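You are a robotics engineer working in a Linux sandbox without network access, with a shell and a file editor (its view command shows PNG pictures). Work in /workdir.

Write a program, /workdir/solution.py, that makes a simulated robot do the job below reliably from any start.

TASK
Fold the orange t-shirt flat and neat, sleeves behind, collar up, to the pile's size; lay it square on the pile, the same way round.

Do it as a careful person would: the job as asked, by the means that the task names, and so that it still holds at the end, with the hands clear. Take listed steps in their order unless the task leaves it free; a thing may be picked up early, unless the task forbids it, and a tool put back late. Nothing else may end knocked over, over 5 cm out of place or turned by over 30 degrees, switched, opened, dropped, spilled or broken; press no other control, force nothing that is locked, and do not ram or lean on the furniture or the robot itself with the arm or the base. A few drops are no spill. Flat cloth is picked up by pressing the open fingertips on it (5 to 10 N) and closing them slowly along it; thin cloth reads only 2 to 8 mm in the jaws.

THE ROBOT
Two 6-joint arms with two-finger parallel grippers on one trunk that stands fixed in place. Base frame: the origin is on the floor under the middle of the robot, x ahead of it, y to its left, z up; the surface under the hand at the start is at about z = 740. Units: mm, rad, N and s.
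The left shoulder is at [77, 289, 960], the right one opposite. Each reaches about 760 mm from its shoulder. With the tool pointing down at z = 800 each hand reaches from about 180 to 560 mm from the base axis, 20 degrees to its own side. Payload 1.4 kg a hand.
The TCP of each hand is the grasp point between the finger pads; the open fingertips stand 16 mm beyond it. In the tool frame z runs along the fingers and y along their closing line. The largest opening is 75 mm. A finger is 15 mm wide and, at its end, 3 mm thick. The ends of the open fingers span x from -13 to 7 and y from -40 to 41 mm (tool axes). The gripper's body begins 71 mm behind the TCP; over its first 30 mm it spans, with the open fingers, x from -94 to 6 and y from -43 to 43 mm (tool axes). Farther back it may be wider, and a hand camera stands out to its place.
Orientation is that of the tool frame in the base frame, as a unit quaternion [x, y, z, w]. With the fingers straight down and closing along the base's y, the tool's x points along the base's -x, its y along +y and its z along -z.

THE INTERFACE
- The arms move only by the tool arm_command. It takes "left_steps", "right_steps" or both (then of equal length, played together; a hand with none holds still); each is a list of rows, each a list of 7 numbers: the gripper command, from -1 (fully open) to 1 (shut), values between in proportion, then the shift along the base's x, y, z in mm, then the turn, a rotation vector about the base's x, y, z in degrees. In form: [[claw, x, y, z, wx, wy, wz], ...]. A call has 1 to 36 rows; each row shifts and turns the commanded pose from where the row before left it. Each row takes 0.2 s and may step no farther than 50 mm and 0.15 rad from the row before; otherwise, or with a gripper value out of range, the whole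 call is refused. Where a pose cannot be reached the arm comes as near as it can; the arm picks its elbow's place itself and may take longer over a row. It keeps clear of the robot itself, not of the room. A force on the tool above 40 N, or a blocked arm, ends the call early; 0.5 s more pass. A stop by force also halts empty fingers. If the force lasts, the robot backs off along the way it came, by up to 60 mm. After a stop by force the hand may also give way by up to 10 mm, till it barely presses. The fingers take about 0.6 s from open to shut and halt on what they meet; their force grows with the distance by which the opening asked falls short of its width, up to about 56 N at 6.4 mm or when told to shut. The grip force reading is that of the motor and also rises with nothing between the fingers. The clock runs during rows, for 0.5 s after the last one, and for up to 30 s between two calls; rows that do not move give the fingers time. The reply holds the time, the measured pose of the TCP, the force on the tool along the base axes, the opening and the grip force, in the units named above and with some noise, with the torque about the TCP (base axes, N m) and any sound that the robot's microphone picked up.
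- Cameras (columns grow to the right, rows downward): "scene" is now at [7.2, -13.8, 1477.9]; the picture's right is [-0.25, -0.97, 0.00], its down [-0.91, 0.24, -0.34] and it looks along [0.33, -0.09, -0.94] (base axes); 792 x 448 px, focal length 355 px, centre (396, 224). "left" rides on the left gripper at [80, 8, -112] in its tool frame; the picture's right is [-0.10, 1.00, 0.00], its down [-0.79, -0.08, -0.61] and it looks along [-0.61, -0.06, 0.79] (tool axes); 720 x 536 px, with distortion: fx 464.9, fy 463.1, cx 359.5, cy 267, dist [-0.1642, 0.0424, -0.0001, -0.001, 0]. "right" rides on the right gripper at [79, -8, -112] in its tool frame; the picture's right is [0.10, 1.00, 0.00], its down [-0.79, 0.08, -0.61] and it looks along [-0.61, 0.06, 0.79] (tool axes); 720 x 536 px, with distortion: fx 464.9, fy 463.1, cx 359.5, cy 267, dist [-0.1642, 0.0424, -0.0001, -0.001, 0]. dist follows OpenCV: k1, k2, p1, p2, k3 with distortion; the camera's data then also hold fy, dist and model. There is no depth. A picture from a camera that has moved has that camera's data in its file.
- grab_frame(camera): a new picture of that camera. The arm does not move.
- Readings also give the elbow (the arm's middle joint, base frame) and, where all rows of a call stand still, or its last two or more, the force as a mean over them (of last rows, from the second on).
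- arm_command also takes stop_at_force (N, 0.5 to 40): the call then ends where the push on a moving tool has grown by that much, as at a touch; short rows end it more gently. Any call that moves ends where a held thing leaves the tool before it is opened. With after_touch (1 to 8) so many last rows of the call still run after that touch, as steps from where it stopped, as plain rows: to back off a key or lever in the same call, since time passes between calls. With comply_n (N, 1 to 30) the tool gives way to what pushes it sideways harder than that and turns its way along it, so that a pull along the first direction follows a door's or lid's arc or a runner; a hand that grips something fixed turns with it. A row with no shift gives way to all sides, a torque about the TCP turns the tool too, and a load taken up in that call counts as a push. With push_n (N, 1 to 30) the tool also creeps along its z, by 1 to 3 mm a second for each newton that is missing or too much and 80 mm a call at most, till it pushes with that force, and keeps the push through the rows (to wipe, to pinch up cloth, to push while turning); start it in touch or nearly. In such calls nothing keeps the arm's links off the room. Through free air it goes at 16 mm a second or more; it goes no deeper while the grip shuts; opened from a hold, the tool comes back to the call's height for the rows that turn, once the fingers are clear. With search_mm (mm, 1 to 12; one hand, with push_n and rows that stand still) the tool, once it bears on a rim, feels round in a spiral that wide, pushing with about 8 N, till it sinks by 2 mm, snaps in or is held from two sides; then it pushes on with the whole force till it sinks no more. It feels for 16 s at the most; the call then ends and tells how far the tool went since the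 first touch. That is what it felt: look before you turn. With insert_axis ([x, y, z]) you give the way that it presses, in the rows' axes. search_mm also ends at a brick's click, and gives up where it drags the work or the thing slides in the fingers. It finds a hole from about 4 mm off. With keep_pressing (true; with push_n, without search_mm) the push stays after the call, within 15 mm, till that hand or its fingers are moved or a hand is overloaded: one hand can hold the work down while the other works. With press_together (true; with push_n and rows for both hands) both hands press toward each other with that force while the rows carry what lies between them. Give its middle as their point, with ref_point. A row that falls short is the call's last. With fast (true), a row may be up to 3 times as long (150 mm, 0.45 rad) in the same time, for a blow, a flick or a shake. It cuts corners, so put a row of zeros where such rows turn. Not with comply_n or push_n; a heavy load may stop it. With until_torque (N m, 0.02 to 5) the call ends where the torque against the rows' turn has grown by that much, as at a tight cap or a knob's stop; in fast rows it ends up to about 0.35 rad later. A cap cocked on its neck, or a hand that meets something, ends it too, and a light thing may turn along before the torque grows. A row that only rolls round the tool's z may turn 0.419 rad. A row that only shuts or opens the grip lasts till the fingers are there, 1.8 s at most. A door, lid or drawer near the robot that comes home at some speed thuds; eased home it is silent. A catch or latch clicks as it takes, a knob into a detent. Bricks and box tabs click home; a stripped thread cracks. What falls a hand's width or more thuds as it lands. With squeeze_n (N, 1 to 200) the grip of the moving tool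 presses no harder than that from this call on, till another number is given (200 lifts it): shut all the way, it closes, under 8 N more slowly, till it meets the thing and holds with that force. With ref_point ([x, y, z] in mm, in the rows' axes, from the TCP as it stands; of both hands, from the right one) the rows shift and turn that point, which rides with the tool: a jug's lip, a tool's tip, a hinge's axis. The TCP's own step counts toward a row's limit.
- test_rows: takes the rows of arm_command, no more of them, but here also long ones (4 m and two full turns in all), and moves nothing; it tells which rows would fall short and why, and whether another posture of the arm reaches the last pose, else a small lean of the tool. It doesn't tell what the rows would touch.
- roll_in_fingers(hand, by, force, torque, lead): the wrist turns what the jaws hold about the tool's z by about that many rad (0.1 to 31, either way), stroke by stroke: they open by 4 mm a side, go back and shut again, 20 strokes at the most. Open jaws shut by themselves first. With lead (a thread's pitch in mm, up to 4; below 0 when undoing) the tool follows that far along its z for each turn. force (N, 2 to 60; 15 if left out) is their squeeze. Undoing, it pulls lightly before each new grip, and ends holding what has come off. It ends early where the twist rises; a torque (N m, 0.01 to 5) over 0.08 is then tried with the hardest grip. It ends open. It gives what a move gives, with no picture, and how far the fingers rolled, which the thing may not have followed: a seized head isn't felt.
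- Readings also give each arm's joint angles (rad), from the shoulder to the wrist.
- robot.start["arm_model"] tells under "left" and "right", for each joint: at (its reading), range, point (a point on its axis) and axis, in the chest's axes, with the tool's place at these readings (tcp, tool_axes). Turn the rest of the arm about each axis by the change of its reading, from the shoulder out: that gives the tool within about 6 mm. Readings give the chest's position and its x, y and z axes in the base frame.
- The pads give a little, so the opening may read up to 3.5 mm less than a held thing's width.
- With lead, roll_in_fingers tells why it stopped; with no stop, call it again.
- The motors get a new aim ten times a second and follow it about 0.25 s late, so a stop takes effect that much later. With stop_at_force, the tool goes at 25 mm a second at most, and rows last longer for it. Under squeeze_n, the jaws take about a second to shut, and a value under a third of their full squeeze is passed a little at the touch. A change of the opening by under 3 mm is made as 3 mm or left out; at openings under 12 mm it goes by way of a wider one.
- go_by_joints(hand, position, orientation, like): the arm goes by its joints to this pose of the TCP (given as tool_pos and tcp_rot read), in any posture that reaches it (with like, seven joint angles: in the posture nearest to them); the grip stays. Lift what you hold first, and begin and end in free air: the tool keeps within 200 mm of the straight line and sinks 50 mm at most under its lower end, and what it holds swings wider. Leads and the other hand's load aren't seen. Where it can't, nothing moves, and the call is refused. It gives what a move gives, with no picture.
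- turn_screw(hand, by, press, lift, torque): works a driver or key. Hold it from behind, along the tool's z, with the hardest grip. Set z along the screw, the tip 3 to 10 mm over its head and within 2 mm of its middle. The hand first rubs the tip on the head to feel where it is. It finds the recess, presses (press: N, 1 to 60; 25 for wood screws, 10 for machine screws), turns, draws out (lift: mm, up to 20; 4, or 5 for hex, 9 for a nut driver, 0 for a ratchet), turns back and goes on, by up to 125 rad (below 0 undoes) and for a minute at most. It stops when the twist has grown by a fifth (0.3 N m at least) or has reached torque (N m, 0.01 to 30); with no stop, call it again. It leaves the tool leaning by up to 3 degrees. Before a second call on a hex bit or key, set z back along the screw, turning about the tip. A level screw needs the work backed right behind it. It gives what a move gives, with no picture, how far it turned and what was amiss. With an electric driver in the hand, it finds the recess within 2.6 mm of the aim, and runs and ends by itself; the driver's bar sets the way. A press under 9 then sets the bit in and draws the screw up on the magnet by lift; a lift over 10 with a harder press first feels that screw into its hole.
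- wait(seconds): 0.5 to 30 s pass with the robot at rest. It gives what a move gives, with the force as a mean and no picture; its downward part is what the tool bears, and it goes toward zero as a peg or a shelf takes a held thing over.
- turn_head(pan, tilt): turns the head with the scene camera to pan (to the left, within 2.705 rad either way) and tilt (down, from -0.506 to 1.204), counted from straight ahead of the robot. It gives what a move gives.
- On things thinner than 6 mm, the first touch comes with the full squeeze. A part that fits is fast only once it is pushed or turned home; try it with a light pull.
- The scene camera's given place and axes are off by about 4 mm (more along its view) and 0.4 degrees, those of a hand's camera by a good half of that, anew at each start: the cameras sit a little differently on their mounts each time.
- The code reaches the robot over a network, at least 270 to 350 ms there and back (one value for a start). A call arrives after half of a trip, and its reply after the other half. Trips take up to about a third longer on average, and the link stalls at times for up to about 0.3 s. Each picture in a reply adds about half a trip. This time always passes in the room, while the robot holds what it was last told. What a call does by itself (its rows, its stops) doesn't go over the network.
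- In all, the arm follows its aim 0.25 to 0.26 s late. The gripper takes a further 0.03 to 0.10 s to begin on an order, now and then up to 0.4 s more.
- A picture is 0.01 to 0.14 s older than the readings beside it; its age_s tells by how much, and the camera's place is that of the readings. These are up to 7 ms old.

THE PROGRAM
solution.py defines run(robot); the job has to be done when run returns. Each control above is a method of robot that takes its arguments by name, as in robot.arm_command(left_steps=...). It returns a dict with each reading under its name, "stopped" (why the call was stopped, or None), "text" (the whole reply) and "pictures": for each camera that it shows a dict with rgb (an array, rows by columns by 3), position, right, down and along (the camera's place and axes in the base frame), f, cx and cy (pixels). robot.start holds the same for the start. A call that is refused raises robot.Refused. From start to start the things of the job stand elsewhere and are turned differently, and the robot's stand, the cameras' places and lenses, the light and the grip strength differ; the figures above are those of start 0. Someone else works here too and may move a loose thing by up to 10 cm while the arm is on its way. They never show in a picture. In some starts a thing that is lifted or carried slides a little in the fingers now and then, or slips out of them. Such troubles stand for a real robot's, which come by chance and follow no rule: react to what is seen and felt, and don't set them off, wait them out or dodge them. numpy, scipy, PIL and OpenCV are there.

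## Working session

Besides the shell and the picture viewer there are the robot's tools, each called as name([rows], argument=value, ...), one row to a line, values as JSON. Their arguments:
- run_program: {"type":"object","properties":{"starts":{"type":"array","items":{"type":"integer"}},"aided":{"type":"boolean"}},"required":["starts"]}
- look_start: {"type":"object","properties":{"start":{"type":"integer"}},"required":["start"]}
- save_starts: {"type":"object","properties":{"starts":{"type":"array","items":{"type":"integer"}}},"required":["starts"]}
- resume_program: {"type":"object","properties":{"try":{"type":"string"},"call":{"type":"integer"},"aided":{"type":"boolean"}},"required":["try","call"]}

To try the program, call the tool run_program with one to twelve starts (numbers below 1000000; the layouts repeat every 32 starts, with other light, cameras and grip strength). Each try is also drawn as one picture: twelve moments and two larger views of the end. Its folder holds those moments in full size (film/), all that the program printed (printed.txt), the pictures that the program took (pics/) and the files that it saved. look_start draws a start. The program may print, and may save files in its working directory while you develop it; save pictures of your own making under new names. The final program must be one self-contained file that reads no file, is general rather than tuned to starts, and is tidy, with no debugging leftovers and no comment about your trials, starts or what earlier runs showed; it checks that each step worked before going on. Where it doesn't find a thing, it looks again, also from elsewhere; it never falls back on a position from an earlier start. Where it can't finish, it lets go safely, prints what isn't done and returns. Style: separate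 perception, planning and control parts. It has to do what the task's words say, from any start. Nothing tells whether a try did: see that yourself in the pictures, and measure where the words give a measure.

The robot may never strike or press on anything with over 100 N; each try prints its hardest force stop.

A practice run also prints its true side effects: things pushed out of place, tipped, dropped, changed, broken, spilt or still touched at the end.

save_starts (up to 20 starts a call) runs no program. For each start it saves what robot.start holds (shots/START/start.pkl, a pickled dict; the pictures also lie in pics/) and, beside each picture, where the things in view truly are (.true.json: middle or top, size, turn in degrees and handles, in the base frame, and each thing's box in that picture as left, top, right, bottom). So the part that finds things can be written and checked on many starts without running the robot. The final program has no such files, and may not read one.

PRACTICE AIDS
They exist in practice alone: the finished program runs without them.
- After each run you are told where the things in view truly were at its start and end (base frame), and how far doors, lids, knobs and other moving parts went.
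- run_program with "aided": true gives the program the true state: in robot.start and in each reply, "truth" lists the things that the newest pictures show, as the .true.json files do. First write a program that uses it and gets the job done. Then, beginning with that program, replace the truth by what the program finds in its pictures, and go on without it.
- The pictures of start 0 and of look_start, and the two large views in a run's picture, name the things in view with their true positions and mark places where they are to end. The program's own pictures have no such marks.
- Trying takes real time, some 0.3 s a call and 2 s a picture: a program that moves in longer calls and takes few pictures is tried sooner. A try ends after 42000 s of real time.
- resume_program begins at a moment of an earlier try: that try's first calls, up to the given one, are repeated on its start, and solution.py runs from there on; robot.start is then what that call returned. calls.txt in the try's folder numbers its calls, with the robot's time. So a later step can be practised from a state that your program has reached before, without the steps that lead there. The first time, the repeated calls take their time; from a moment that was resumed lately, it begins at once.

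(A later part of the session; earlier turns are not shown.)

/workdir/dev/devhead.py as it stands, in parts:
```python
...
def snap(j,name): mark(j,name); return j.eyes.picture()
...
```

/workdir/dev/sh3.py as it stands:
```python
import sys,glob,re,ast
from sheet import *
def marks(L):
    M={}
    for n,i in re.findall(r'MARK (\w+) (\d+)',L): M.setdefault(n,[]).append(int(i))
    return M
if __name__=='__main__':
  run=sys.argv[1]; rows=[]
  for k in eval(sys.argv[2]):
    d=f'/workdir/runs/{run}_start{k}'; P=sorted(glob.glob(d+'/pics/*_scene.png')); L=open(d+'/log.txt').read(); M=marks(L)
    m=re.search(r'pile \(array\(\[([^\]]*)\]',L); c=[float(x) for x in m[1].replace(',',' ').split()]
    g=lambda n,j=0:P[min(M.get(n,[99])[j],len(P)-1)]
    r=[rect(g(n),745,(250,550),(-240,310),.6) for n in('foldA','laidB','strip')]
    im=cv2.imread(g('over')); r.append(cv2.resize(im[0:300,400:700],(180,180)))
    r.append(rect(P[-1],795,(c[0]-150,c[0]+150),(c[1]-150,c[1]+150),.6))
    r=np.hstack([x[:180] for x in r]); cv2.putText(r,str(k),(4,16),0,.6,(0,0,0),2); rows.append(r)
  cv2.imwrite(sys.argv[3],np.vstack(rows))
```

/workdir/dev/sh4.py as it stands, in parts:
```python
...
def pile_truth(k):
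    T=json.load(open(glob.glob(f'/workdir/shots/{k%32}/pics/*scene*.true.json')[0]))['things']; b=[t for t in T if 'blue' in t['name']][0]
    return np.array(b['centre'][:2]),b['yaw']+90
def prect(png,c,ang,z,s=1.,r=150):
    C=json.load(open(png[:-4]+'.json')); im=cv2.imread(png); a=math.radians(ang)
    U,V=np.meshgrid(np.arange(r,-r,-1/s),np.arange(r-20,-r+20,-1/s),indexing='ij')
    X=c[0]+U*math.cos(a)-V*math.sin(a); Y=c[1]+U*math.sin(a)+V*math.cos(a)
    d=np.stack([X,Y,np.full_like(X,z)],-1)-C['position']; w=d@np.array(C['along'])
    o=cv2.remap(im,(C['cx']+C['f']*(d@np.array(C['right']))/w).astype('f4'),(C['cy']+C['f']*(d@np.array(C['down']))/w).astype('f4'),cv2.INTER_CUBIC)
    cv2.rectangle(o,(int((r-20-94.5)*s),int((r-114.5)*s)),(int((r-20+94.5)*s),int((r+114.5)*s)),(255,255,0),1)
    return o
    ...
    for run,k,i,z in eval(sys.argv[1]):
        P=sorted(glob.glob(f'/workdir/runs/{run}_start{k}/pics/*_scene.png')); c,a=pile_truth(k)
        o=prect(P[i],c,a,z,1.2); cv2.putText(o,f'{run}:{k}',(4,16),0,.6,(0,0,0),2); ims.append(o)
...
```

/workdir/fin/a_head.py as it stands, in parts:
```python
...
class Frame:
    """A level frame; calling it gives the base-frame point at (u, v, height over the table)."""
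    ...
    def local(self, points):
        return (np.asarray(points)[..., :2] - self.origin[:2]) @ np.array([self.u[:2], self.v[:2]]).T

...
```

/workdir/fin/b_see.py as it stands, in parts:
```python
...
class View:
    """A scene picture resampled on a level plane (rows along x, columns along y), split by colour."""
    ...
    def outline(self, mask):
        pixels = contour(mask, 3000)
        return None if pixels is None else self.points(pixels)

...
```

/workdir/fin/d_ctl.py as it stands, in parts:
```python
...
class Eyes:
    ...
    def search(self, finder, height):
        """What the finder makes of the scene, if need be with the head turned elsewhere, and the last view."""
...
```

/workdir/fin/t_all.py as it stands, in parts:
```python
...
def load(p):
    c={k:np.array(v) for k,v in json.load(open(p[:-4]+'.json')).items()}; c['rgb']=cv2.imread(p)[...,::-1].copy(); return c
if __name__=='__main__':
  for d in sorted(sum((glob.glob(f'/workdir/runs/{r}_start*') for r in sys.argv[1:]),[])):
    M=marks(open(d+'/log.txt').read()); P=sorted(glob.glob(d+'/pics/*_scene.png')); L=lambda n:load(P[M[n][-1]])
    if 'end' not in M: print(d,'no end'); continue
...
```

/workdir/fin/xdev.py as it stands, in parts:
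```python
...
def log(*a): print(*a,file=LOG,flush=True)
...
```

run_program(starts=[67,75,65,71,64,66,68,70,74,41,30,28], aided=true)

```text
start 67: the program ran to its end; ended at 175 s after 86 calls; force stops 0; side effects: none; picture: runs/023_start67/film.png
truly, at the start (base frame, mm): orange t-shirt middle [537.0, 82.0, 742.0], its own corners (two of the hem, then the upper outer ends) [[312.0, 257.0, 742.0], [299.0, -75.0, 742.0], [642.0, -175.0, 743.0], [662.0, 329.0, 743.0]], the middle of its top edge [740.0, 74.0, 742.0], 100% lying open; folded blue t-shirt middle [407.0, -243.0, 771.0], turned -99.0 degrees; folded white t-shirt middle [405.0, -245.0, 750.0], turned -101.0 degrees
truly, at the end (base frame, mm): orange t-shirt middle [405.0, -237.0, 794.0], its own corners (two of the hem, then the upper outer ends) [[480.0, -270.0, 797.0], [491.0, -240.0, 793.0], [467.0, -198.0, 795.0], [461.0, -302.0, 798.0]], the middle of its top edge [514.0, -264.0, 783.0], 26% lying open; folded blue t-shirt middle [407.0, -243.0, 771.0], turned -99.0 degrees; folded white t-shirt middle [405.0, -245.0, 750.0], turned -101.0 degrees

start 75: the program ran to its end; ended at 174 s after 88 calls; force stops 0; side effects: none; picture: runs/023_start75/film.png
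truly, at the start (base frame, mm): orange t-shirt middle [578.0, 107.0, 742.0], its own corners (two of the hem, then the upper outer ends) [[324.0, 236.0, 742.0], [374.0, -93.0, 742.0], [730.0, -125.0, 743.0], [654.0, 373.0, 743.0]], the middle of its top edge [779.0, 137.0, 742.0], 100% lying open; folded blue t-shirt middle [503.0, -341.0, 771.0], turned -77.0 degrees; folded white t-shirt middle [502.0, -332.0, 750.0], turned -80.0 degrees
truly, at the end (base frame, mm): orange t-shirt middle [498.0, -372.0, 795.0], its own corners (two of the hem, then the upper outer ends) [[601.0, -367.0, 788.0], [586.0, -364.0, 791.0], [542.0, -342.0, 799.0], [559.0, -352.0, 792.0]], the middle of its top edge [601.0, -354.0, 792.0], 24% lying open; folded blue t-shirt middle [507.0, -374.0, 771.0], turned -79.0 degrees; folded white t-shirt middle [506.0, -364.0, 750.0], turned -82.0 degrees

start 65: the program ran to its end; ended at 156 s after 80 calls; force stops 0; side effects: none; picture: runs/023_start65/film.png
truly, at the start (base frame, mm): orange t-shirt middle [482.0, 81.0, 742.0], its own corners (two of the hem, then the upper outer ends) [[282.0, 284.0, 742.0], [226.0, -45.0, 742.0], [553.0, -187.0, 743.0], [637.0, 310.0, 743.0]], the middle of its top edge [682.0, 47.0, 742.0], 100% lying open; folded blue t-shirt middle [368.0, -380.0, 771.0], turned -91.0 degrees; folded white t-shirt middle [366.0, -378.0, 750.0], turned -94.0 degrees
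truly, at the end (base frame, mm): orange t-shirt middle [359.0, -386.0, 796.0], its own corners (two of the hem, then the upper outer ends) [[438.0, -375.0, 794.0], [433.0, -378.0, 790.0], [419.0, -328.0, 805.0], [433.0, -405.0, 793.0]], the middle of its top edge [474.0, -385.0, 783.0], 27% lying open; folded blue t-shirt middle [368.0, -380.0, 771.0], turned -91.0 degrees; folded white t-shirt middle [366.0, -378.0, 750.0], turned -94.0 degrees

start 71: the program ran to its end; ended at 178 s after 87 calls; force stops 0; side effects: none; picture: runs/023_start71/film.png
truly, at the start (base frame, mm): orange t-shirt middle [489.0, 106.0, 742.0], its own corners (two of the hem, then the upper outer ends) [[250.0, 262.0, 742.0], [265.0, -71.0, 742.0], [615.0, -141.0, 743.0], [593.0, 363.0, 743.0]], the middle of its top edge [692.0, 115.0, 742.0], 100% lying open
truly, at the end (base frame, mm): orange t-shirt middle [500.0, -337.0, 794.0], its own corners (two of the hem, then the upper outer ends) [[581.0, -367.0, 793.0], [582.0, -346.0, 789.0], [570.0, -288.0, 789.0], [553.0, -390.0, 792.0]], the middle of its top edge [609.0, -376.0, 783.0], 27% lying open; folded blue t-shirt middle [514.0, -350.0, 771.0], turned -102.0 degrees; folded white t-shirt middle [512.0, -350.0, 750.0], turned -104.0 degrees

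start 64: the program ran to its end; ended at 163 s after 84 calls; force stops 0; side effects: none; picture: runs/023_start64/film.png
truly, at the start (base frame, mm): orange t-shirt middle [464.0, -24.0, 742.0], its own corners (two of the hem, then the upper outer ends) [[212.0, 110.0, 742.0], [257.0, -220.0, 742.0], [612.0, -259.0, 743.0], [544.0, 241.0, 743.0]], the middle of its top edge [665.0, 3.0, 742.0], 100% lying open; folded blue t-shirt middle [303.0, -463.0, 771.0], turned -90.0 degrees; folded white t-shirt middle [302.0, -461.0, 750.0], turned -92.0 degrees
truly, at the end (base frame, mm): orange t-shirt middle [300.0, -500.0, 796.0], its own corners (two of the hem, then the upper outer ends) [[391.0, -502.0, 795.0], [383.0, -511.0, 791.0], [352.0, -444.0, 803.0], [363.0, -535.0, 795.0]], the middle of its top edge [409.0, -492.0, 783.0], 25% lying open; folded blue t-shirt middle [302.0, -475.0, 771.0], turned -89.0 degrees; folded white t-shirt middle [300.0, -471.0, 750.0], turned -91.0 degrees

start 66: the program ran to its end; ended at 172 s after 83 calls; force stops 0; side effects: none; picture: runs/023_start66/film.png
truly, at the start (base frame, mm): orange t-shirt middle [510.0, 138.0, 742.0], its own corners (two of the hem, then the upper outer ends) [[286.0, 314.0, 742.0], [272.0, -19.0, 742.0], [614.0, -120.0, 743.0], [636.0, 385.0, 743.0]], the middle of its top edge [713.0, 129.0, 742.0], 100% lying open; folded blue t-shirt middle [395.0, -276.0, 771.0], turned -75.0 degrees; folded white t-shirt middle [394.0, -267.0, 750.0], turned -78.0 degrees
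truly, at the end (base frame, mm): orange t-shirt middle [389.0, -266.0, 795.0], its own corners (two of the hem, then the upper outer ends) [[478.0, -250.0, 802.0], [473.0, -230.0, 795.0], [423.0, -202.0, 793.0], [448.0, -314.0, 791.0]], the middle of its top edge [495.0, -240.0, 790.0], 25% lying open; folded blue t-shirt middle [395.0, -276.0, 771.0], turned -75.0 degrees; folded white t-shirt middle [394.0, -267.0, 750.0], turned -78.0 degrees

start 68: the program ran to its end; ended at 165 s after 83 calls; force stops 0; side effects: none; picture: runs/023_start68/film.png
truly, at the start (base frame, mm): orange t-shirt middle [424.0, 20.0, 742.0], its own corners (two of the hem, then the upper outer ends) [[199.0, 194.0, 742.0], [187.0, -139.0, 742.0], [530.0, -237.0, 743.0], [548.0, 268.0, 743.0]], the middle of its top edge [627.0, 12.0, 742.0], 100% lying open; folded blue t-shirt middle [435.0, -399.0, 771.0], turned -93.0 degrees; folded white t-shirt middle [433.0, -399.0, 750.0], turned -95.0 degrees
truly, at the end (base frame, mm): orange t-shirt middle [433.0, -404.0, 794.0], its own corners (two of the hem, then the upper outer ends) [[511.0, -440.0, 797.0], [521.0, -417.0, 790.0], [484.0, -341.0, 788.0], [502.0, -444.0, 797.0]], the middle of its top edge [543.0, -432.0, 788.0], 26% lying open; folded blue t-shirt middle [434.0, -402.0, 771.0], turned -94.0 degrees; folded white t-shirt middle [433.0, -402.0, 750.0], turned -97.0 degrees

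start 70: the program ran to its end; ended at 147 s after 85 calls; force stops 0; side effects: none; picture: runs/023_start70/film.png
truly, at the start (base frame, mm): orange t-shirt middle [462.0, 21.0, 742.0], its own corners (two of the hem, then the upper outer ends) [[221.0, 173.0, 742.0], [241.0, -159.0, 742.0], [592.0, -224.0, 743.0], [561.0, 280.0, 743.0]], the middle of its top edge [665.0, 33.0, 742.0], 100% lying open; folded blue t-shirt middle [299.0, -353.0, 771.0], turned -94.0 degrees; folded white t-shirt middle [297.0, -354.0, 750.0], turned -96.0 degrees
truly, at the end (base frame, mm): orange t-shirt middle [291.0, -360.0, 794.0], its own corners (two of the hem, then the upper outer ends) [[379.0, -343.0, 791.0], [375.0, -368.0, 792.0], [339.0, -295.0, 803.0], [366.0, -366.0, 790.0]], the middle of its top edge [394.0, -378.0, 783.0], 25% lying open; folded blue t-shirt middle [299.0, -353.0, 771.0], turned -94.0 degrees; folded white t-shirt middle [297.0, -354.0, 750.0], turned -96.0 degrees

start 74: the program ran to its end; ended at 178 s after 88 calls; force stops 0; side effects: none; picture: runs/023_start74/film.png
truly, at the start (base frame, mm): orange t-shirt middle [451.0, 2.0, 742.0], its own corners (two of the hem, then the upper outer ends) [[274.0, 226.0, 742.0], [182.0, -94.0, 742.0], [492.0, -272.0, 743.0], [631.0, 213.0, 743.0]], the middle of its top edge [646.0, -54.0, 742.0], 100% lying open; folded blue t-shirt middle [342.0, -426.0, 771.0], turned -82.0 degrees; folded white t-shirt middle [342.0, -418.0, 750.0], turned -85.0 degrees
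truly, at the end (base frame, mm): orange t-shirt middle [327.0, -428.0, 795.0], its own corners (two of the hem, then the upper outer ends) [[429.0, -431.0, 792.0], [410.0, -403.0, 790.0], [369.0, -366.0, 793.0], [384.0, -477.0, 797.0]], the middle of its top edge [434.0, -412.0, 789.0], 25% lying open; folded blue t-shirt middle [342.0, -425.0, 771.0], turned -82.0 degrees; folded white t-shirt middle [342.0, -418.0, 750.0], turned -85.0 degrees

start 41: the program ran to its end; ended at 172 s after 85 calls; force stops 0; side effects: none; picture: runs/023_start41/film.png
truly, at the start (base frame, mm): orange t-shirt middle [452.0, 33.0, 742.0], its own corners (two of the hem, then the upper outer ends) [[216.0, 192.0, 742.0], [226.0, -141.0, 742.0], [575.0, -216.0, 743.0], [559.0, 289.0, 743.0]], the middle of its top edge [655.0, 39.0, 742.0], 100% lying open; folded blue t-shirt middle [343.0, -400.0, 771.0], turned -120.0 degrees; folded white t-shirt middle [342.0, -392.0, 750.0], turned -122.0 degrees
truly, at the end (base frame, mm): orange t-shirt middle [328.0, -385.0, 795.0], its own corners (two of the hem, then the upper outer ends) [[400.0, -438.0, 798.0], [399.0, -429.0, 794.0], [407.0, -357.0, 793.0], [356.0, -461.0, 797.0]], the middle of its top edge [424.0, -438.0, 786.0], 26% lying open; folded blue t-shirt middle [343.0, -400.0, 771.0], turned -120.0 degrees; folded white t-shirt middle [342.0, -392.0, 750.0], turned -122.0 degrees
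truly, parts that move: washing machine start button slides from 0 (shut) to 2 (open) mm: -0 at the start, -0 to -0 on the way, -0 at the end

start 30: the program ran to its end; ended at 168 s after 84 calls; force stops 0; side effects: none; picture: runs/023_start30/film.png
truly, at the start (base frame, mm): orange t-shirt middle [493.0, 33.0, 742.0], its own corners (two of the hem, then the upper outer ends) [[273.0, 214.0, 742.0], [252.0, -118.0, 742.0], [592.0, -226.0, 743.0], [624.0, 278.0, 743.0]], the middle of its top edge [696.0, 21.0, 742.0], 100% lying open; folded blue t-shirt middle [341.0, -361.0, 771.0], turned -94.0 degrees; folded white t-shirt middle [339.0, -362.0, 750.0], turned -97.0 degrees
truly, at the end (base frame, mm): orange t-shirt middle [327.0, -338.0, 795.0], its own corners (two of the hem, then the upper outer ends) [[421.0, -332.0, 803.0], [425.0, -334.0, 797.0], [365.0, -298.0, 798.0], [385.0, -388.0, 791.0]], the middle of its top edge [434.0, -337.0, 797.0], 24% lying open; folded blue t-shirt middle [341.0, -361.0, 771.0], turned -94.0 degrees; folded white t-shirt middle [339.0, -362.0, 750.0], turned -97.0 degrees

start 28: the program ran to its end; ended at 161 s after 82 calls; force stops 0; side effects: none; picture: runs/023_start28/film.png
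truly, at the start (base frame, mm): orange t-shirt middle [495.0, 124.0, 742.0], its own corners (two of the hem, then the upper outer ends) [[254.0, 277.0, 742.0], [274.0, -56.0, 742.0], [625.0, -121.0, 743.0], [595.0, 383.0, 743.0]], the middle of its top edge [698.0, 136.0, 742.0], 100% lying open; folded blue t-shirt middle [447.0, -328.0, 771.0], turned -81.0 degrees; folded white t-shirt middle [447.0, -319.0, 750.0], turned -84.0 degrees
truly, at the end (base frame, mm): orange t-shirt middle [438.0, -327.0, 795.0], its own corners (two of the hem, then the upper outer ends) [[535.0, -309.0, 792.0], [526.0, -315.0, 795.0], [484.0, -264.0, 791.0], [500.0, -370.0, 799.0]], the middle of its top edge [552.0, -322.0, 792.0], 25% lying open; folded blue t-shirt middle [447.0, -328.0, 771.0], turned -81.0 degrees; folded white t-shirt middle [447.0, -319.0, 750.0], turned -84.0 degrees
```

```bash
cd /workdir/fin && cat > ends.py <<'EOF'
# ends.py RUN marks(comma) out starts...
from t_all import *
import re
from sh4 import pile_truth,prect
def marks2(t): return {m:int(n) for m,n in re.findall(r'MARK (\S+) (\d+)',t)}
if __name__=='__main__':
    run,names,out=sys.argv[1:4]; cols=[]
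    for k in sys.argv[4:]:
        d=f'/workdir/runs/{run}_start{k}'; t=open(d+'/log.txt').read(); M=marks2(t); P=sorted(glob.glob(d+'/pics/*_scene.png')); c,a=pile_truth(int(k)); col=[]
        for n in names.split(','):
            o=prect(P[M[n]] if n in M else P[-1],c,a,795,.95,140); cv2.putText(o,f'{k} {n}',(4,14),0,.5,(0,0,0),2); col.append(o)
        cols.append(np.vstack(col)); print(k,re.findall('VAR (.*)',t),[re.search(r"snap %d .*?'top_z': (\d+)"%M[n],t).group(1) for n in names.split(',') if n in M])
    cv2.imwrite(out,np.hstack(cols))
EOF
python ends.py 023 e0,e1,e2,e3 /tmp/a.png 67 75 65 71 64 66; python ends.py 023 e0,e1,e2,e3 /tmp/b.png 68 70 74 41 30 28; for k in 75 67; do grep "spread<" ../runs/023_start$k/log.txt | grep -v "^t=[0-9.]* hover" | cut -c1-90 | awk 'NR%3!=0'; done
```

```text
67 ['3 4.0 14.0'] ['818', '817', '811', '812']
75 ['11 8.0 14.0'] ['820', '818', '815', '817']
65 ['1 4.0 34.0'] ['820', '815', '815', '814']
71 ['7 8.0 34.0'] ['816', '813', '813', '813']
64 ['0 4.0 14.0'] ['816', '819', '816', '822']
66 ['2 8.0 14.0'] ['818', '817', '813', '813']
68 ['4 4.0 34.0'] ['816', '816', '815', '815']
70 ['6 8.0 34.0'] ['823', '815', '815', '815']
74 ['10 4.0 14.0'] ['815', '814', '813', '813']
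41 ['9 8.0 14.0'] ['820', '816', '814', '813']
30 ['17 4.0 14.0'] ['820', '819', '815', '823']
28 ['28 8.0 34.0'] ['818', '813', '813', '813']
t=126.5 spread<run(6)  | r [ 551. -310.  794.] F[-5.  0.  5.] w14.3
t=129.5 spread<run(11)  | r [ 551. -305.  793.] F[4. 1. 6.] w75.0
t=134.7 spread<run(5)  | r [ 493. -320.  792.] F[-2.  1.  4.] w14.3
t=137.7 spread<run(11)  | r [ 492. -316.  792.] F[-0.  2.  6.] w75.0
t=146.6 spread<run(5)  | r [ 431. -349.  791.] F[-0.  0.  4.] w14.5
t=149.7 spread<run(11)  | r [ 431. -350.  791.] F[ 0. -1.  4.] w74.3
t=158.2 spread<run(5)  | r [ 479. -339.  792.] F[ 3. -1.  5.] w13.6
t=161.2 spread<run(11)  | r [ 479. -316.  790.] F[ 2. -1.  5.] w75.0
t=166.4 spread<run(5)  | r [ 481. -354.  793.] F[-7.  1.  4.] w13.9
t=169.4 spread<run(11)  | r [ 481. -368.  790.] F[-5.  2.  4.] w74.6
t=128.0 spread<run(4)  | r [ 455. -239.  798.] F[ 3. -0.  3.] w13.9
t=131.0 spread<run(11)  | r [ 455. -240.  796.] F[6. 2. 2.] w74.8
t=135.8 spread<run(4)  | r [ 396. -234.  797.] F[-1.  1.  1.] w14.3
t=138.9 spread<run(11)  | r [ 397. -233.  796.] F[-2. -0.  2.] w74.8
t=147.3 spread<run(4)  | r [ 333. -224.  796.] F[0. 0. 3.] w13.6
t=150.3 spread<run(11)  | r [ 332. -226.  794.] F[1. 1. 4.] w74.8
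t=158.9 spread<run(4)  | r [ 383. -222.  797.] F[0. 0. 2.] w14.3
t=162.0 spread<run(11)  | r [ 383. -202.  794.] F[-4. -3.  3.] w75.1
t=167.0 spread<run(4)  | r [ 380. -238.  798.] F[0. 0. 2.] w13.9
t=170.1 spread<run(11)  | r [ 378. -258.  793.] F[4. 2. 2.] w75.1
```

View /tmp/a.png

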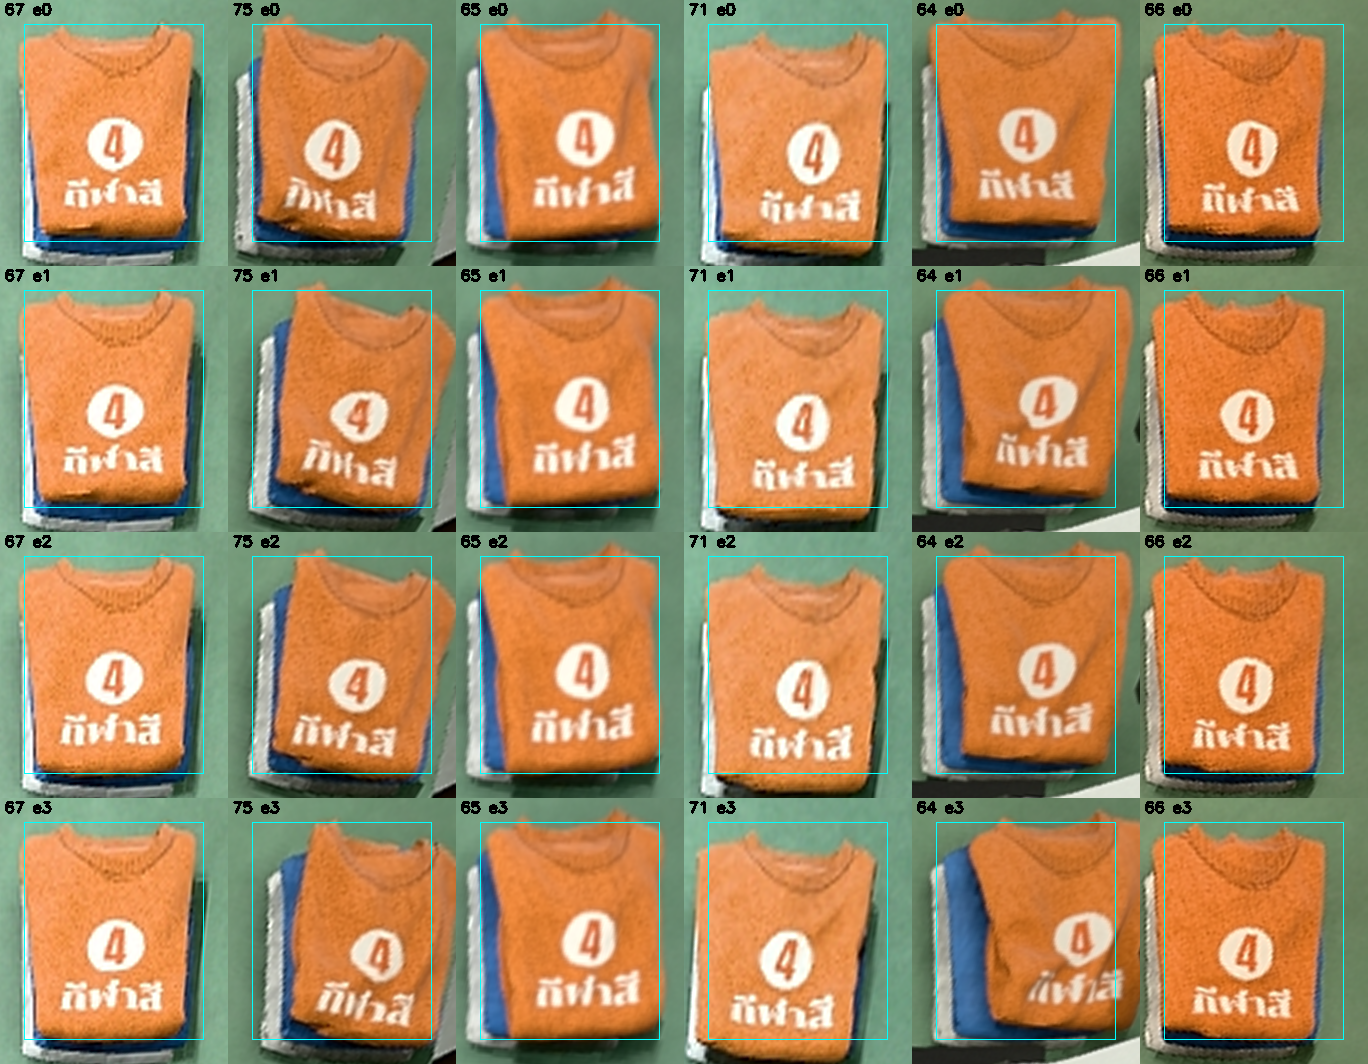

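View /tmp/b.png

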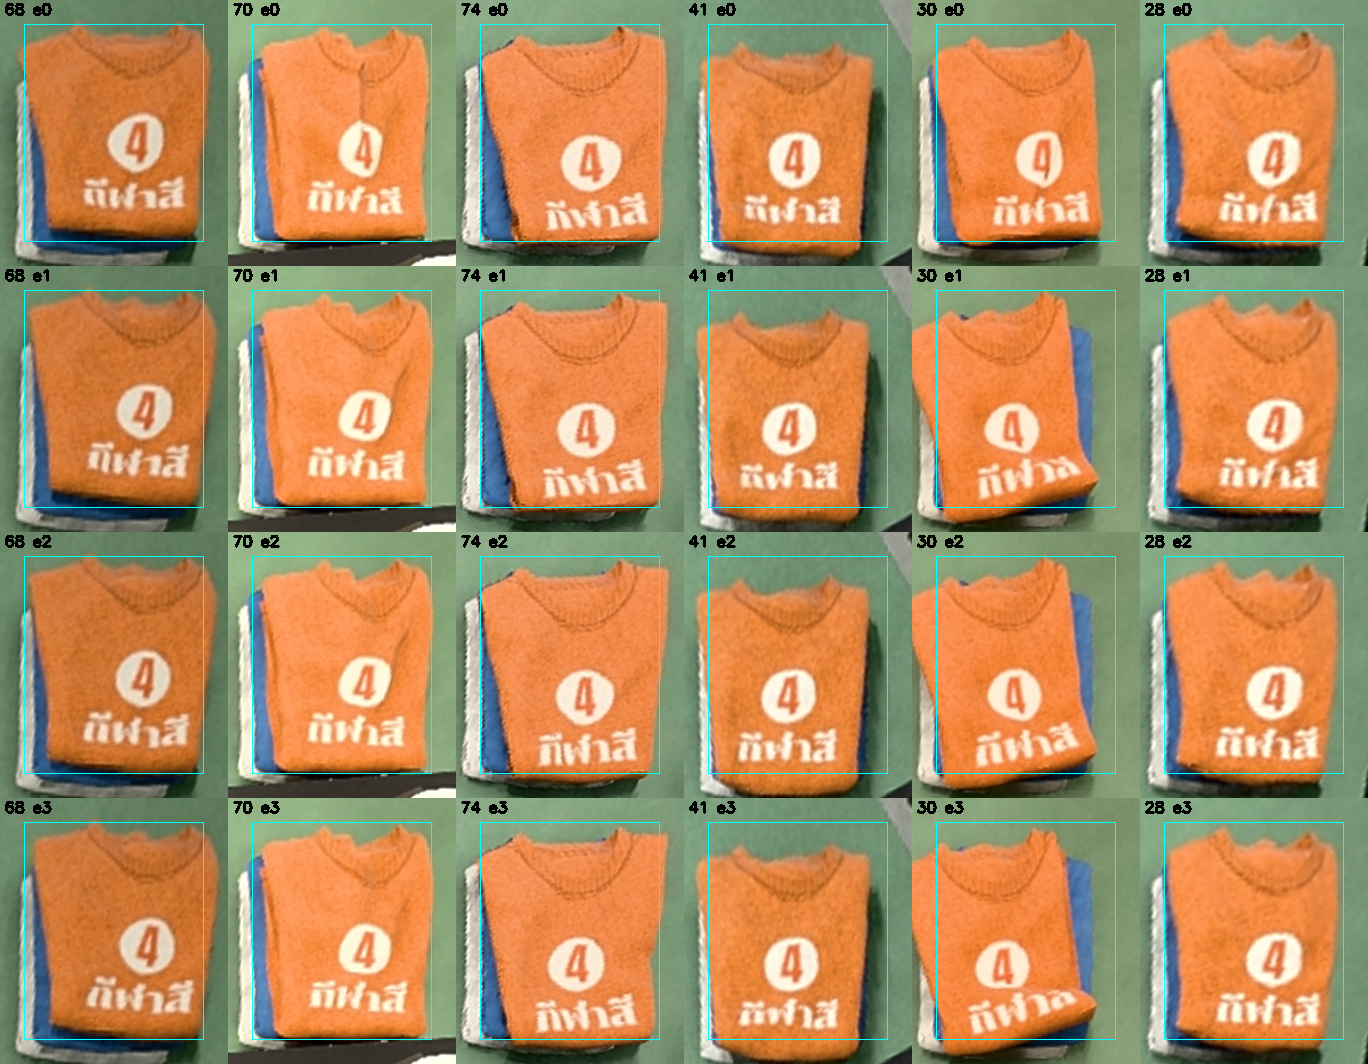

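```bash
cd /workdir/fin && cat > truec.py <<'EOF'
from ends import *
import ast
run,names=sys.argv[1:3]
for k in sys.argv[3:]:
    t=open(f'/workdir/runs/{run}_start{k}/log.txt').read(); M=marks2(t); c,a=pile_truth(int(k)); F=Frame(c,a); o=k
    for n in names.split(','):
        T=ast.literal_eval(re.search(r"snap %d \S+ (.*)"%M[n],t).group(1))[0]; q=F.local(np.array(T['corners']))
        near=q[np.argsort(q[:,0])[:2]]; far=q[np.argsort(q[:,0])[2:]]; near=near[np.argsort(-near[:,1])]; far=far[np.argsort(-far[:,1])]
        o+=f" | {n} fold {near[0]}{near[1]} W{np.linalg.norm(near[0]-near[1]):.0f} far {far[0]}{far[1]} W{np.linalg.norm(far[0]-far[1]):.0f} neck{F.local(np.array(T['neck']))}"
    print(re.sub(r'\.(?=[\] ])','',re.sub(' +',' ',o)))
EOF
python truec.py 023 e0,e2 67 75 65 71 64 66 68 70 74 41 30 28; for k in 67 75 65 71 64 66 68 70 74 41 30 28; do echo $k $(grep "pinch<pick_up" ../runs/023_start$k/log.txt | grep -v ^t.*hover | grep -o " w[0-9]\.[0-9]*$" | tr -d '\n') side $(grep "pinch<fold_side" ../runs/023_start$k/log.txt | grep -o " w[0-9]\.[0-9]" | tr -d '\n') lays $(grep -c "snap.*lay_on_pile" ../runs/023_start$k/log.txt) cuts $(grep -c "release<lay.*reach" ../runs/023_start$k/log.txt); done; python stages.py 023 75 65 64 68 70 74 30 28
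```

```text
67 | e0 fold [-105 74][-100 -68] W143 far [105 98][113 -79] W177 neck[113 -1] | e2 fold [-106 77][-100 -68] W146 far [104 96][111 -81] W177 neck[111 -2]
75 | e0 fold [-91 85][-109 -56] W142 far [108 87][ 74 -93] W183 neck[101 9] | e2 fold [-90 69][-116 -74] W145 far [108 54][ 67 -125] W184 neck[ 98 -25]
65 | e0 fold [-117 65][-106 -84] W149 far [99 93][103 -89] W182 neck[108 6] | e2 fold [-118 65][-108 -84] W149 far [98 90][103 -92] W182 neck[108 4]
71 | e0 fold [-106 84][-121 -70] W154 far [92 95][ 94 -93] W188 neck[102 -13] | e2 fold [-110 91][-122 -67] W158 far [92 99][ 89 -90] W189 neck[100 -8]
64 | e0 fold [-96 82][-101 -68] W150 far [112 98][107 -86] W184 neck[116 9] | e2 fold [-97 69][-104 -79] W148 far [105 83][ 104 -101] W184 neck[113 -6]
66 | e0 fold [-93 87][-99 -66] W153 far [110 90][107 -81] W171 neck[113 8] | e2 fold [-94 94][-104 -62] W156 far [103 97][101 -81] W178 neck[107 10]
68 | e0 fold [-97 75][-104 -73] W148 far [ 97 102][113 -83] W186 neck[113 -14] | e2 fold [-96 75][-108 -75] W150 far [100 94][108 -91] W186 neck[111 -23]
70 | e0 fold [-107 67][-109 -87] W154 far [96 78][103 -91] W169 neck[ 97 -14] | e2 fold [-107 67][-111 -88] W155 far [94 79][104 -96] W175 neck[ 97 -18]
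74 | e0 fold [-116 59][-112 -80] W139 far [77 95][ 97 -88] W185 neck[95 -1] | e2 fold [-117 63][-117 -72] W135 far [77 96][ 94 -86] W183 neck[94 -1]
41 | e0 fold [-113 74][-121 -71] W145 far [86 96][ 90 -88] W183 neck[96 2] | e2 fold [-119 77][-121 -68] W144 far [ 83 100][ 90 -81] W181 neck[90 9]
30 | e0 fold [-110 68][-106 -81] W149 far [83 91][103 -75] W167 neck[98 -7] | e2 fold [-119 75][-97 -75] W151 far [ 74 115][105 -44] W162 neck[94 23]
28 | e0 fold [-94 84][-111 -69] W154 far [91 93][100 -83] W176 neck[106 -8] | e2 fold [-97 83][-114 -71] W155 far [90 91][ 99 -85] W176 neck[106 -10]
67 w7.5 side w3.4 w3.4 w3.1 w3.1 lays 5 cuts 3
75 w7.5 side w0.0 w2.7 w0.0 w3.2 w2.4 w3.2 w3.1 lays 3 cuts 0
65 w7.0 w7.3 side w3.2 w2.7 w3.2 w3.0 lays 3 cuts 0
71 w7.5 side w3.0 w2.0 w1.8 w4.0 w3.5 w3.0 lays 4 cuts 0
64 w8.4 side w3.6 w3.4 w2.7 w2.3 w2.9 lays 4 cuts 0
66 w7.5 side w3.5 w2.9 w2.8 w3.2 lays 5 cuts 0
68 w7.9 side w3.0 w3.1 w3.3 w3.1 lays 5 cuts 0
70 w8.2 side w3.5 w3.5 w3.1 w3.1 lays 4 cuts 5
74 w8.0 side w4.0 w2.3 w2.1 w3.1 w3.4 w2.9 lays 4 cuts 0
41 w8.4 side w3.4 w3.4 w2.2 w3.1 w1.9 w3.4 lays 3 cuts 0
30 w7.0 w7.5 side w3.1 w3.1 w3.5 w3.1 lays 4 cuts 0
28 w8.1 side w3.2 w2.9 w3.2 w3.5 lays 5 cuts 0
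75 A [104.  63.] mid [ 79. -78.] chest [ 85. -89.] print 9
65 A [81. 56.] mid [ 76. -76.] chest [ 90. -89.] print 2
64 A [84. 60.] mid [ 80. -79.] chest [ 93. -88.] print 6
68 A [93. 61.] mid [ 78. -78.] chest [ 87. -83.] print -8
70 A [89. 57.] mid [ 77. -75.] chest [ 83. -83.] print -3
74 A [85. 75.] mid [ 77. -76.] chest [ 89. -86.] print -5
30 A [91. 64.] mid [ 78. -77.] chest [ 83. -82.] print -11
28 A [86. 78.] mid [ 78. -77.] chest [ 84. -85.] print -13
```

View /tmp/a.png

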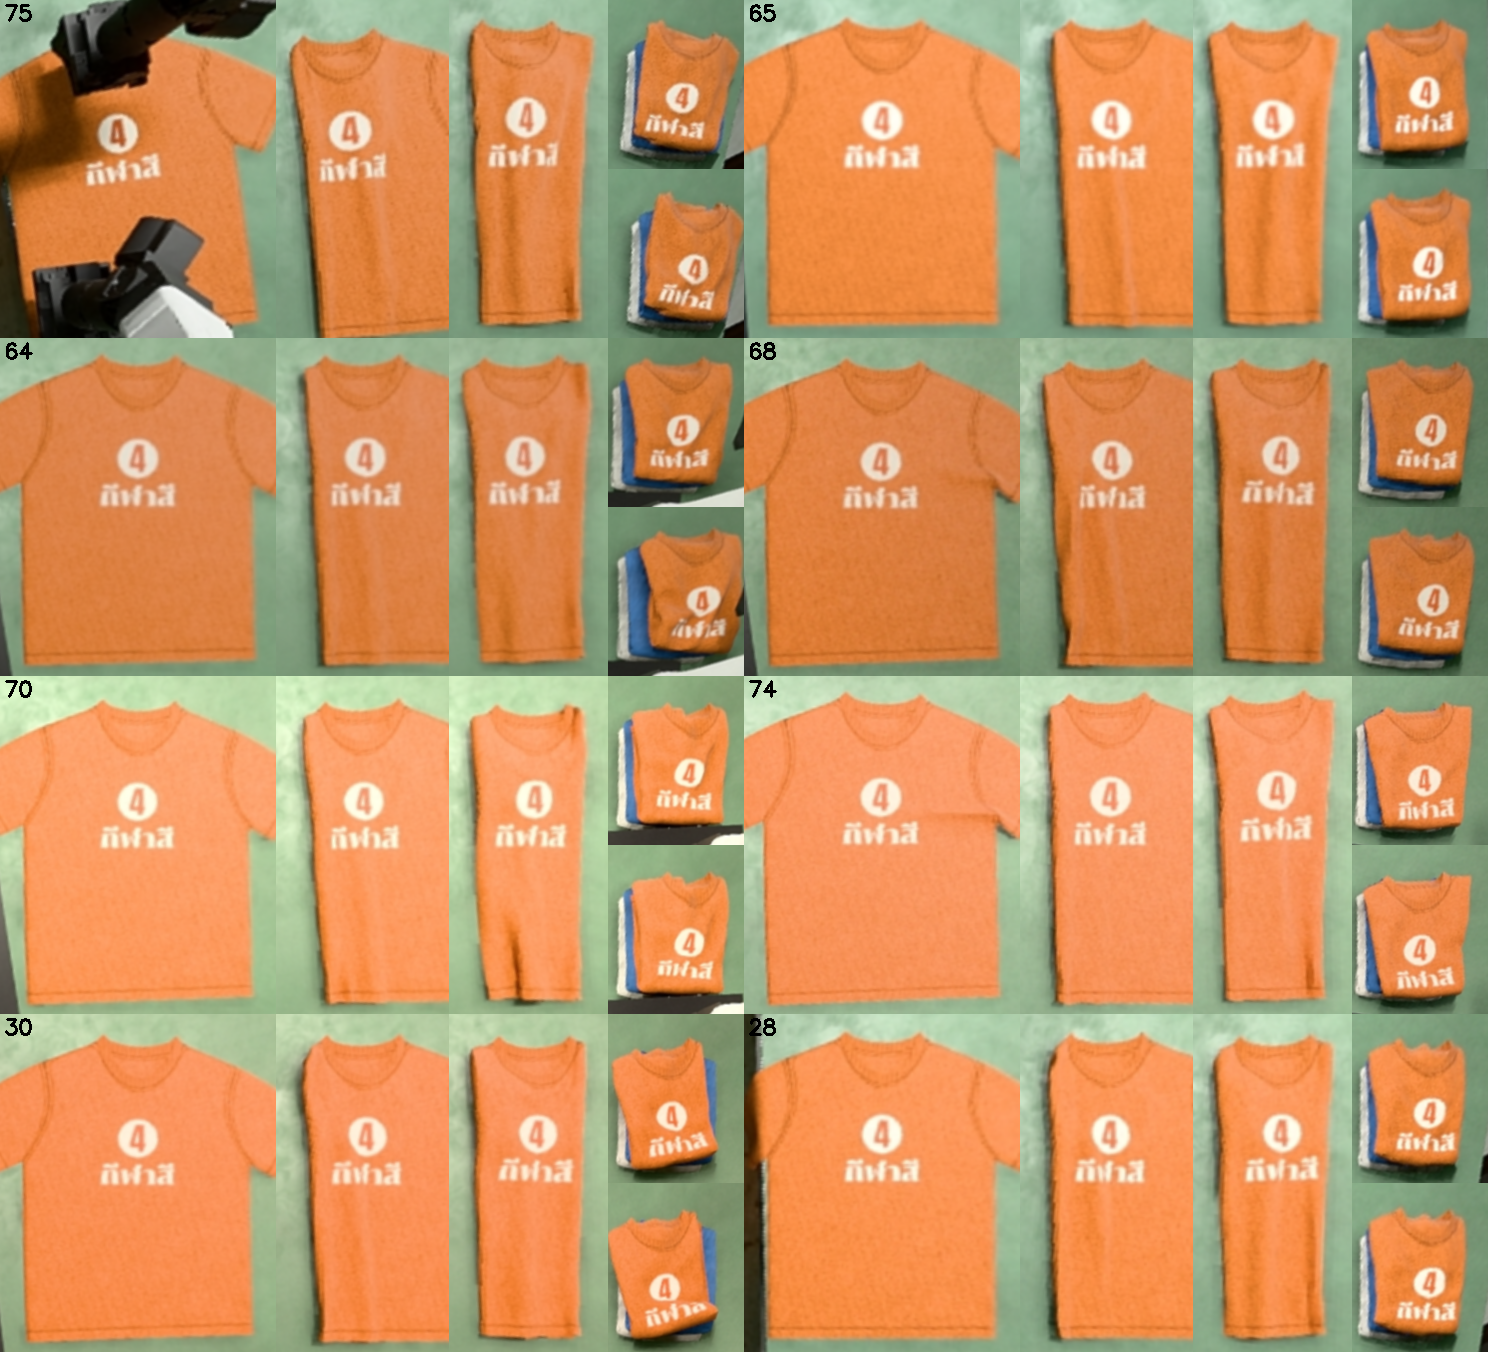

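```bash
cd /workdir/runs; for d in 01[0-9]_start* 02[01]_start*; do w=$(grep -h "^half line" $d/log.txt 2>/dev/null| tail -1 | grep -o "W [0-9]*" | cut -c3-); g=$(grep -h "^got" $d/log.txt 2>/dev/null | awk '{print $NF}' | tr '\n' ','); [ -n "$w" ] && echo "$w ${d/_start/:} $g"; done | sort -n | awk '$1>=162' | tr '\n' ';'; echo; cd ../dev; for i in 5 6 7 8 9 10 11 12 13 14 15; do echo "== e$i $(wc -l < e$i.py): $(grep -h -m3 -E '^(D=|VAR|V=)' e$i.py | cut -c1-330)"; done
```

```text
162 018:46 8.0,;163 015:29 -3.7203141002062052,;163 016:29 188,186,;164 018:44 9.0,;164 019:15 8.3,;164 019:46 7.2,;164 020:48 8.2,;166 018:48 8.2,;166 019:31 6.6,;166 019:41 7.8,;167 016:1 187,174,155,;167 017:3 6.3,;167 019:27 6.8,;167 019:28 4.1,;169 019:23 7.8,;169 020:23 7.8,;170 016:24 208,185,;170 018:41 6.8,4.3,;172 015:6 -3.088260894812795,;173 016:25 187,195,;173 017:4 4.3,;175 015:25 -5.908669584651703,;175 016:4 184,159,;175 017:8 4.5,;176 015:19 -5.303246763840177,;176 015:22 -2.4875314395175985,;176 016:19 182,157,;177 016:6 182,148,;178 015:1 -3.6155353623351334,;178 016:8 180,166,;180 015:3 -12.583704293049323,;180 017:1 4.2,;183 016:3 183,168,;184 015:13 -2.957124465362158,;188 015:24 -3.3045448071823316,;192 015:4 -2.002512850066877,;201 015:8 -1.6580233747131532,;217 017:22 5.2,;218 017:25 7.9,;
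== e5 18: 
== e6 28: D=dict(w0=0,f0=6,L=(320,150),R=(55,-105),spread=2,roll=1.,w=45,f=8,v0=92,top=(213,146),arch=False,drag=(25,8),zend=10,lean=0,un=60,uf=365,sp=30,
VAR={29:dict(),
== e7 124: D=dict(top=(205,150),vA=106,vB=90,drag=(28,10),phi=30,open=True,lyaw=25,half='G1',splay=28,wh=36.,inside=28,wrel=34.,carry='hang',
VAR={29:dict(carry='side',scoop=25),
== e8 104: D=dict(top=(205,150),vA=102,vB=86,tap=3,drag=(28,10),spread=6,phi=15,mode='side',splay=33,gv=50,wh=40.,fh=8,tens=-1,wrel=40.,lc=226,hh=6,
VAR={29:dict(),
== e9 44: D=dict(top=(205,150),vA=(102,91),vB=(90,76),drag=(28,10),spread=6,lc=226,wc=60.,wr=50.,fc=9,fwd=15,rise=35.,path=PC,last=L0)
VAR={29:dict(),
== e10 53: D=dict(topA=(205,150),topB=(205,150),vA=(101,87),vB=(90,75),W=(174,153),drag=(40,15),shift=20,spread=6,lc=224,wc=72.,wr=50.,fc=10,fwd=15,rise=35.,path=PC,end=3,h1=35,dv=0)
VAR={29:dict(),
== e11 56: D=dict(topA=(205,150),topB=(195,145),vA=(97,86),W=(180,172),drag=(32,15),shift=20,spread=6,lc=218,wr=40.,fc=10,fwd=10,rise=35.,foot=285,dv=1,lifts=[12],lean=45,back=50)
VAR={29:dict(),
== e12 71: D=dict(topA=(205,150),topB=(195,145),vA=(94,81),W=(177,156),drag=(32,15),shift=20,spread=6,lc=224,wc=72.,wr=50.,fc=10,fs=7,fwd=15,rise=35.,path=PC,end=19,sq=200,far=224)
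VAR={29:dict(),
== e13 16: D=dict(chest=0,lap=9,end=2,lean=0,shift=20,topA=((205,150),(190,135)),topB=((40,5),(25,10)),drag=15,long=9,twice=False,wr=50.)
VAR={22:dict(),25:dict(),0:dict(B2),2:dict(),5:dict(lean=45),7:dict(B2,lean=45),9:dict(B2),10:dict(twice=True),12:dict(B2,twice=True),14:dict(drag=25),16:dict(B2,drag=25),17:dict(wr=70.)}
== e14 6: D=dict(chest=0,lap=9,end=2,lean=0,shift=20,wayA=WA,wayB=WB(),sweep=24,long=9,twice=False,wr=36.,rs=26,rh=18)
VAR={15:{},18:{},20:{},9:{},21:dict(wayB=WB(45),rh=24),23:dict(wayB=WB(45),rh=24),26:dict(wayB=WB(45,175),rh=24),14:dict(wayB=WB(45,175),rh=24),
== e15 4: D=dict(chest=-3,lap=17,end=2,lean=0,shift=20,wayA=WA,sweep=18,long=9,wr=36.,rs=30,rh=20,grips=(.905,.05),spread=6,mid=.65,over=12,up=18)
VAR={9:{},18:{},28:{},5:{},31:S,30:S,16:S,26:S,21:dict(G,spread=10),23:dict(G,spread=10),13:dict(spread=10,over=25,up=12),0:dict(spread=10,over=25,up=12)}
```

```bash
cd /workdir/fin && cat > fill.py <<'EOF'
from ends import *
def fill(o):
    o=o.astype('f4'); (_,(a,b),_)=cv2.minAreaRect(o); return cv2.contourArea(o),cv2.contourArea(o)/a/b,cv2.contourArea(cv2.convexHull(o))/a/b,min(a,b),max(a,b)
if __name__=='__main__':
  run,n=sys.argv[1:3]
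  for k in sys.argv[3:]:
    d=f'/workdir/runs/{run}_start{k}'; P=sorted(glob.glob(d+'/pics/*_scene.png'))
    M=marks2(open(d+'/log.txt').read()) if n!='-' else {'-':-1}
    v=View(load(P[1]),34); a=fill(v.outline(v.blue)); v=View(load(P[2]),2); s=fill(v.outline(v.orange))[0]
    v=View(load(P[M[n]]),62); b=fill(v.outline(v.orange))
    print(k,'pile fill %.2f hull %.2f %.0fx%.0f'%a[1:],'| package fill %.2f hull %.2f %.0fx%.0f'%b[1:],'open %.3f'%(b[0]/s))
EOF
python fill.py 023 e0 67 75 65 71 64 66 68 70 74 41 30 28; grep -h "release<lay\|lay_on_pile(" ../runs/023_start67/log.txt | cut -c1-220 | tail -9
```

```text
67 pile fill 0.91 hull 0.94 180x218 | package fill 0.84 hull 0.90 181x220 open 0.215
75 pile fill 0.91 hull 0.95 176x220 | package fill 0.86 hull 0.92 174x218 open 0.206
65 pile fill 0.92 hull 0.95 178x218 | package fill 0.86 hull 0.93 183x232 open 0.230
71 pile fill 0.91 hull 0.94 176x220 | package fill 0.86 hull 0.91 184x228 open 0.232
64 pile fill 0.92 hull 0.95 177x218 | package fill 0.84 hull 0.89 200x224 open 0.231
66 pile fill 0.91 hull 0.95 175x217 | package fill 0.88 hull 0.92 181x220 open 0.216
68 pile fill 0.92 hull 0.96 176x216 | package fill 0.82 hull 0.87 199x220 open 0.226
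70 pile fill 0.92 hull 0.95 170x213 | package fill 0.89 hull 0.93 175x221 open 0.223
74 pile fill 0.92 hull 0.95 178x219 | package fill 0.84 hull 0.89 194x227 open 0.225
41 pile fill 0.90 hull 0.94 174x216 | package fill 0.84 hull 0.88 179x223 open 0.217
30 pile fill 0.91 hull 0.95 172x215 | package fill 0.90 hull 0.95 166x218 open 0.207
28 pile fill 0.91 hull 0.94 175x217 | package fill 0.84 hull 0.90 180x225 open 0.216
t=87.3 pick_up<lay_on_pile(11)  | r [ 414.  154. 1009.] F[ 0.  1. -4.] w7.5
t=91.0 bring_over_pile<lay_on_pile(14)  | r [ 601. -271. 1030.] F[-13.  -2.  -7.] w7.1
t=114.7 release<lay_on_pile(8)  | r [ 324. -219.  817.] F[ 4.  1. -1.] w36.0 right hand out of reach, approached as far as the arm can: row 3 (row 3: joint 6 at its end (1 is at the shoulder); short by 10.0 mm and 0.017 
t=116.0 release<lay_on_pile(6)  | r [ 318. -218.  819.] F[ 4.  1. -0.] w36.0 right hand out of reach, approached as far as the arm can: row 2 (row 2: joint 6 at its end (1 is at the shoulder); short by 10.0 mm and 0.017 
t=117.2 release<lay_on_pile(5)  | r [ 310. -218.  833.] F[ 3. -0. -1.] w36.0 right hand out of reach, approached as far as the arm can: row 2 (row 2: joint 6 at its end (1 is at the shoulder); short by 7.0 mm and 0.0 rad
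t=118.9 release<lay_on_pile(4)  | r [ 306. -218.  911.] F[ 1. -1. -2.] w36.0
t=123.2 park<lay_on_pile(17)  | r [ 216. -490.  952.] F[ 6. -4.  2.] w36.0
```

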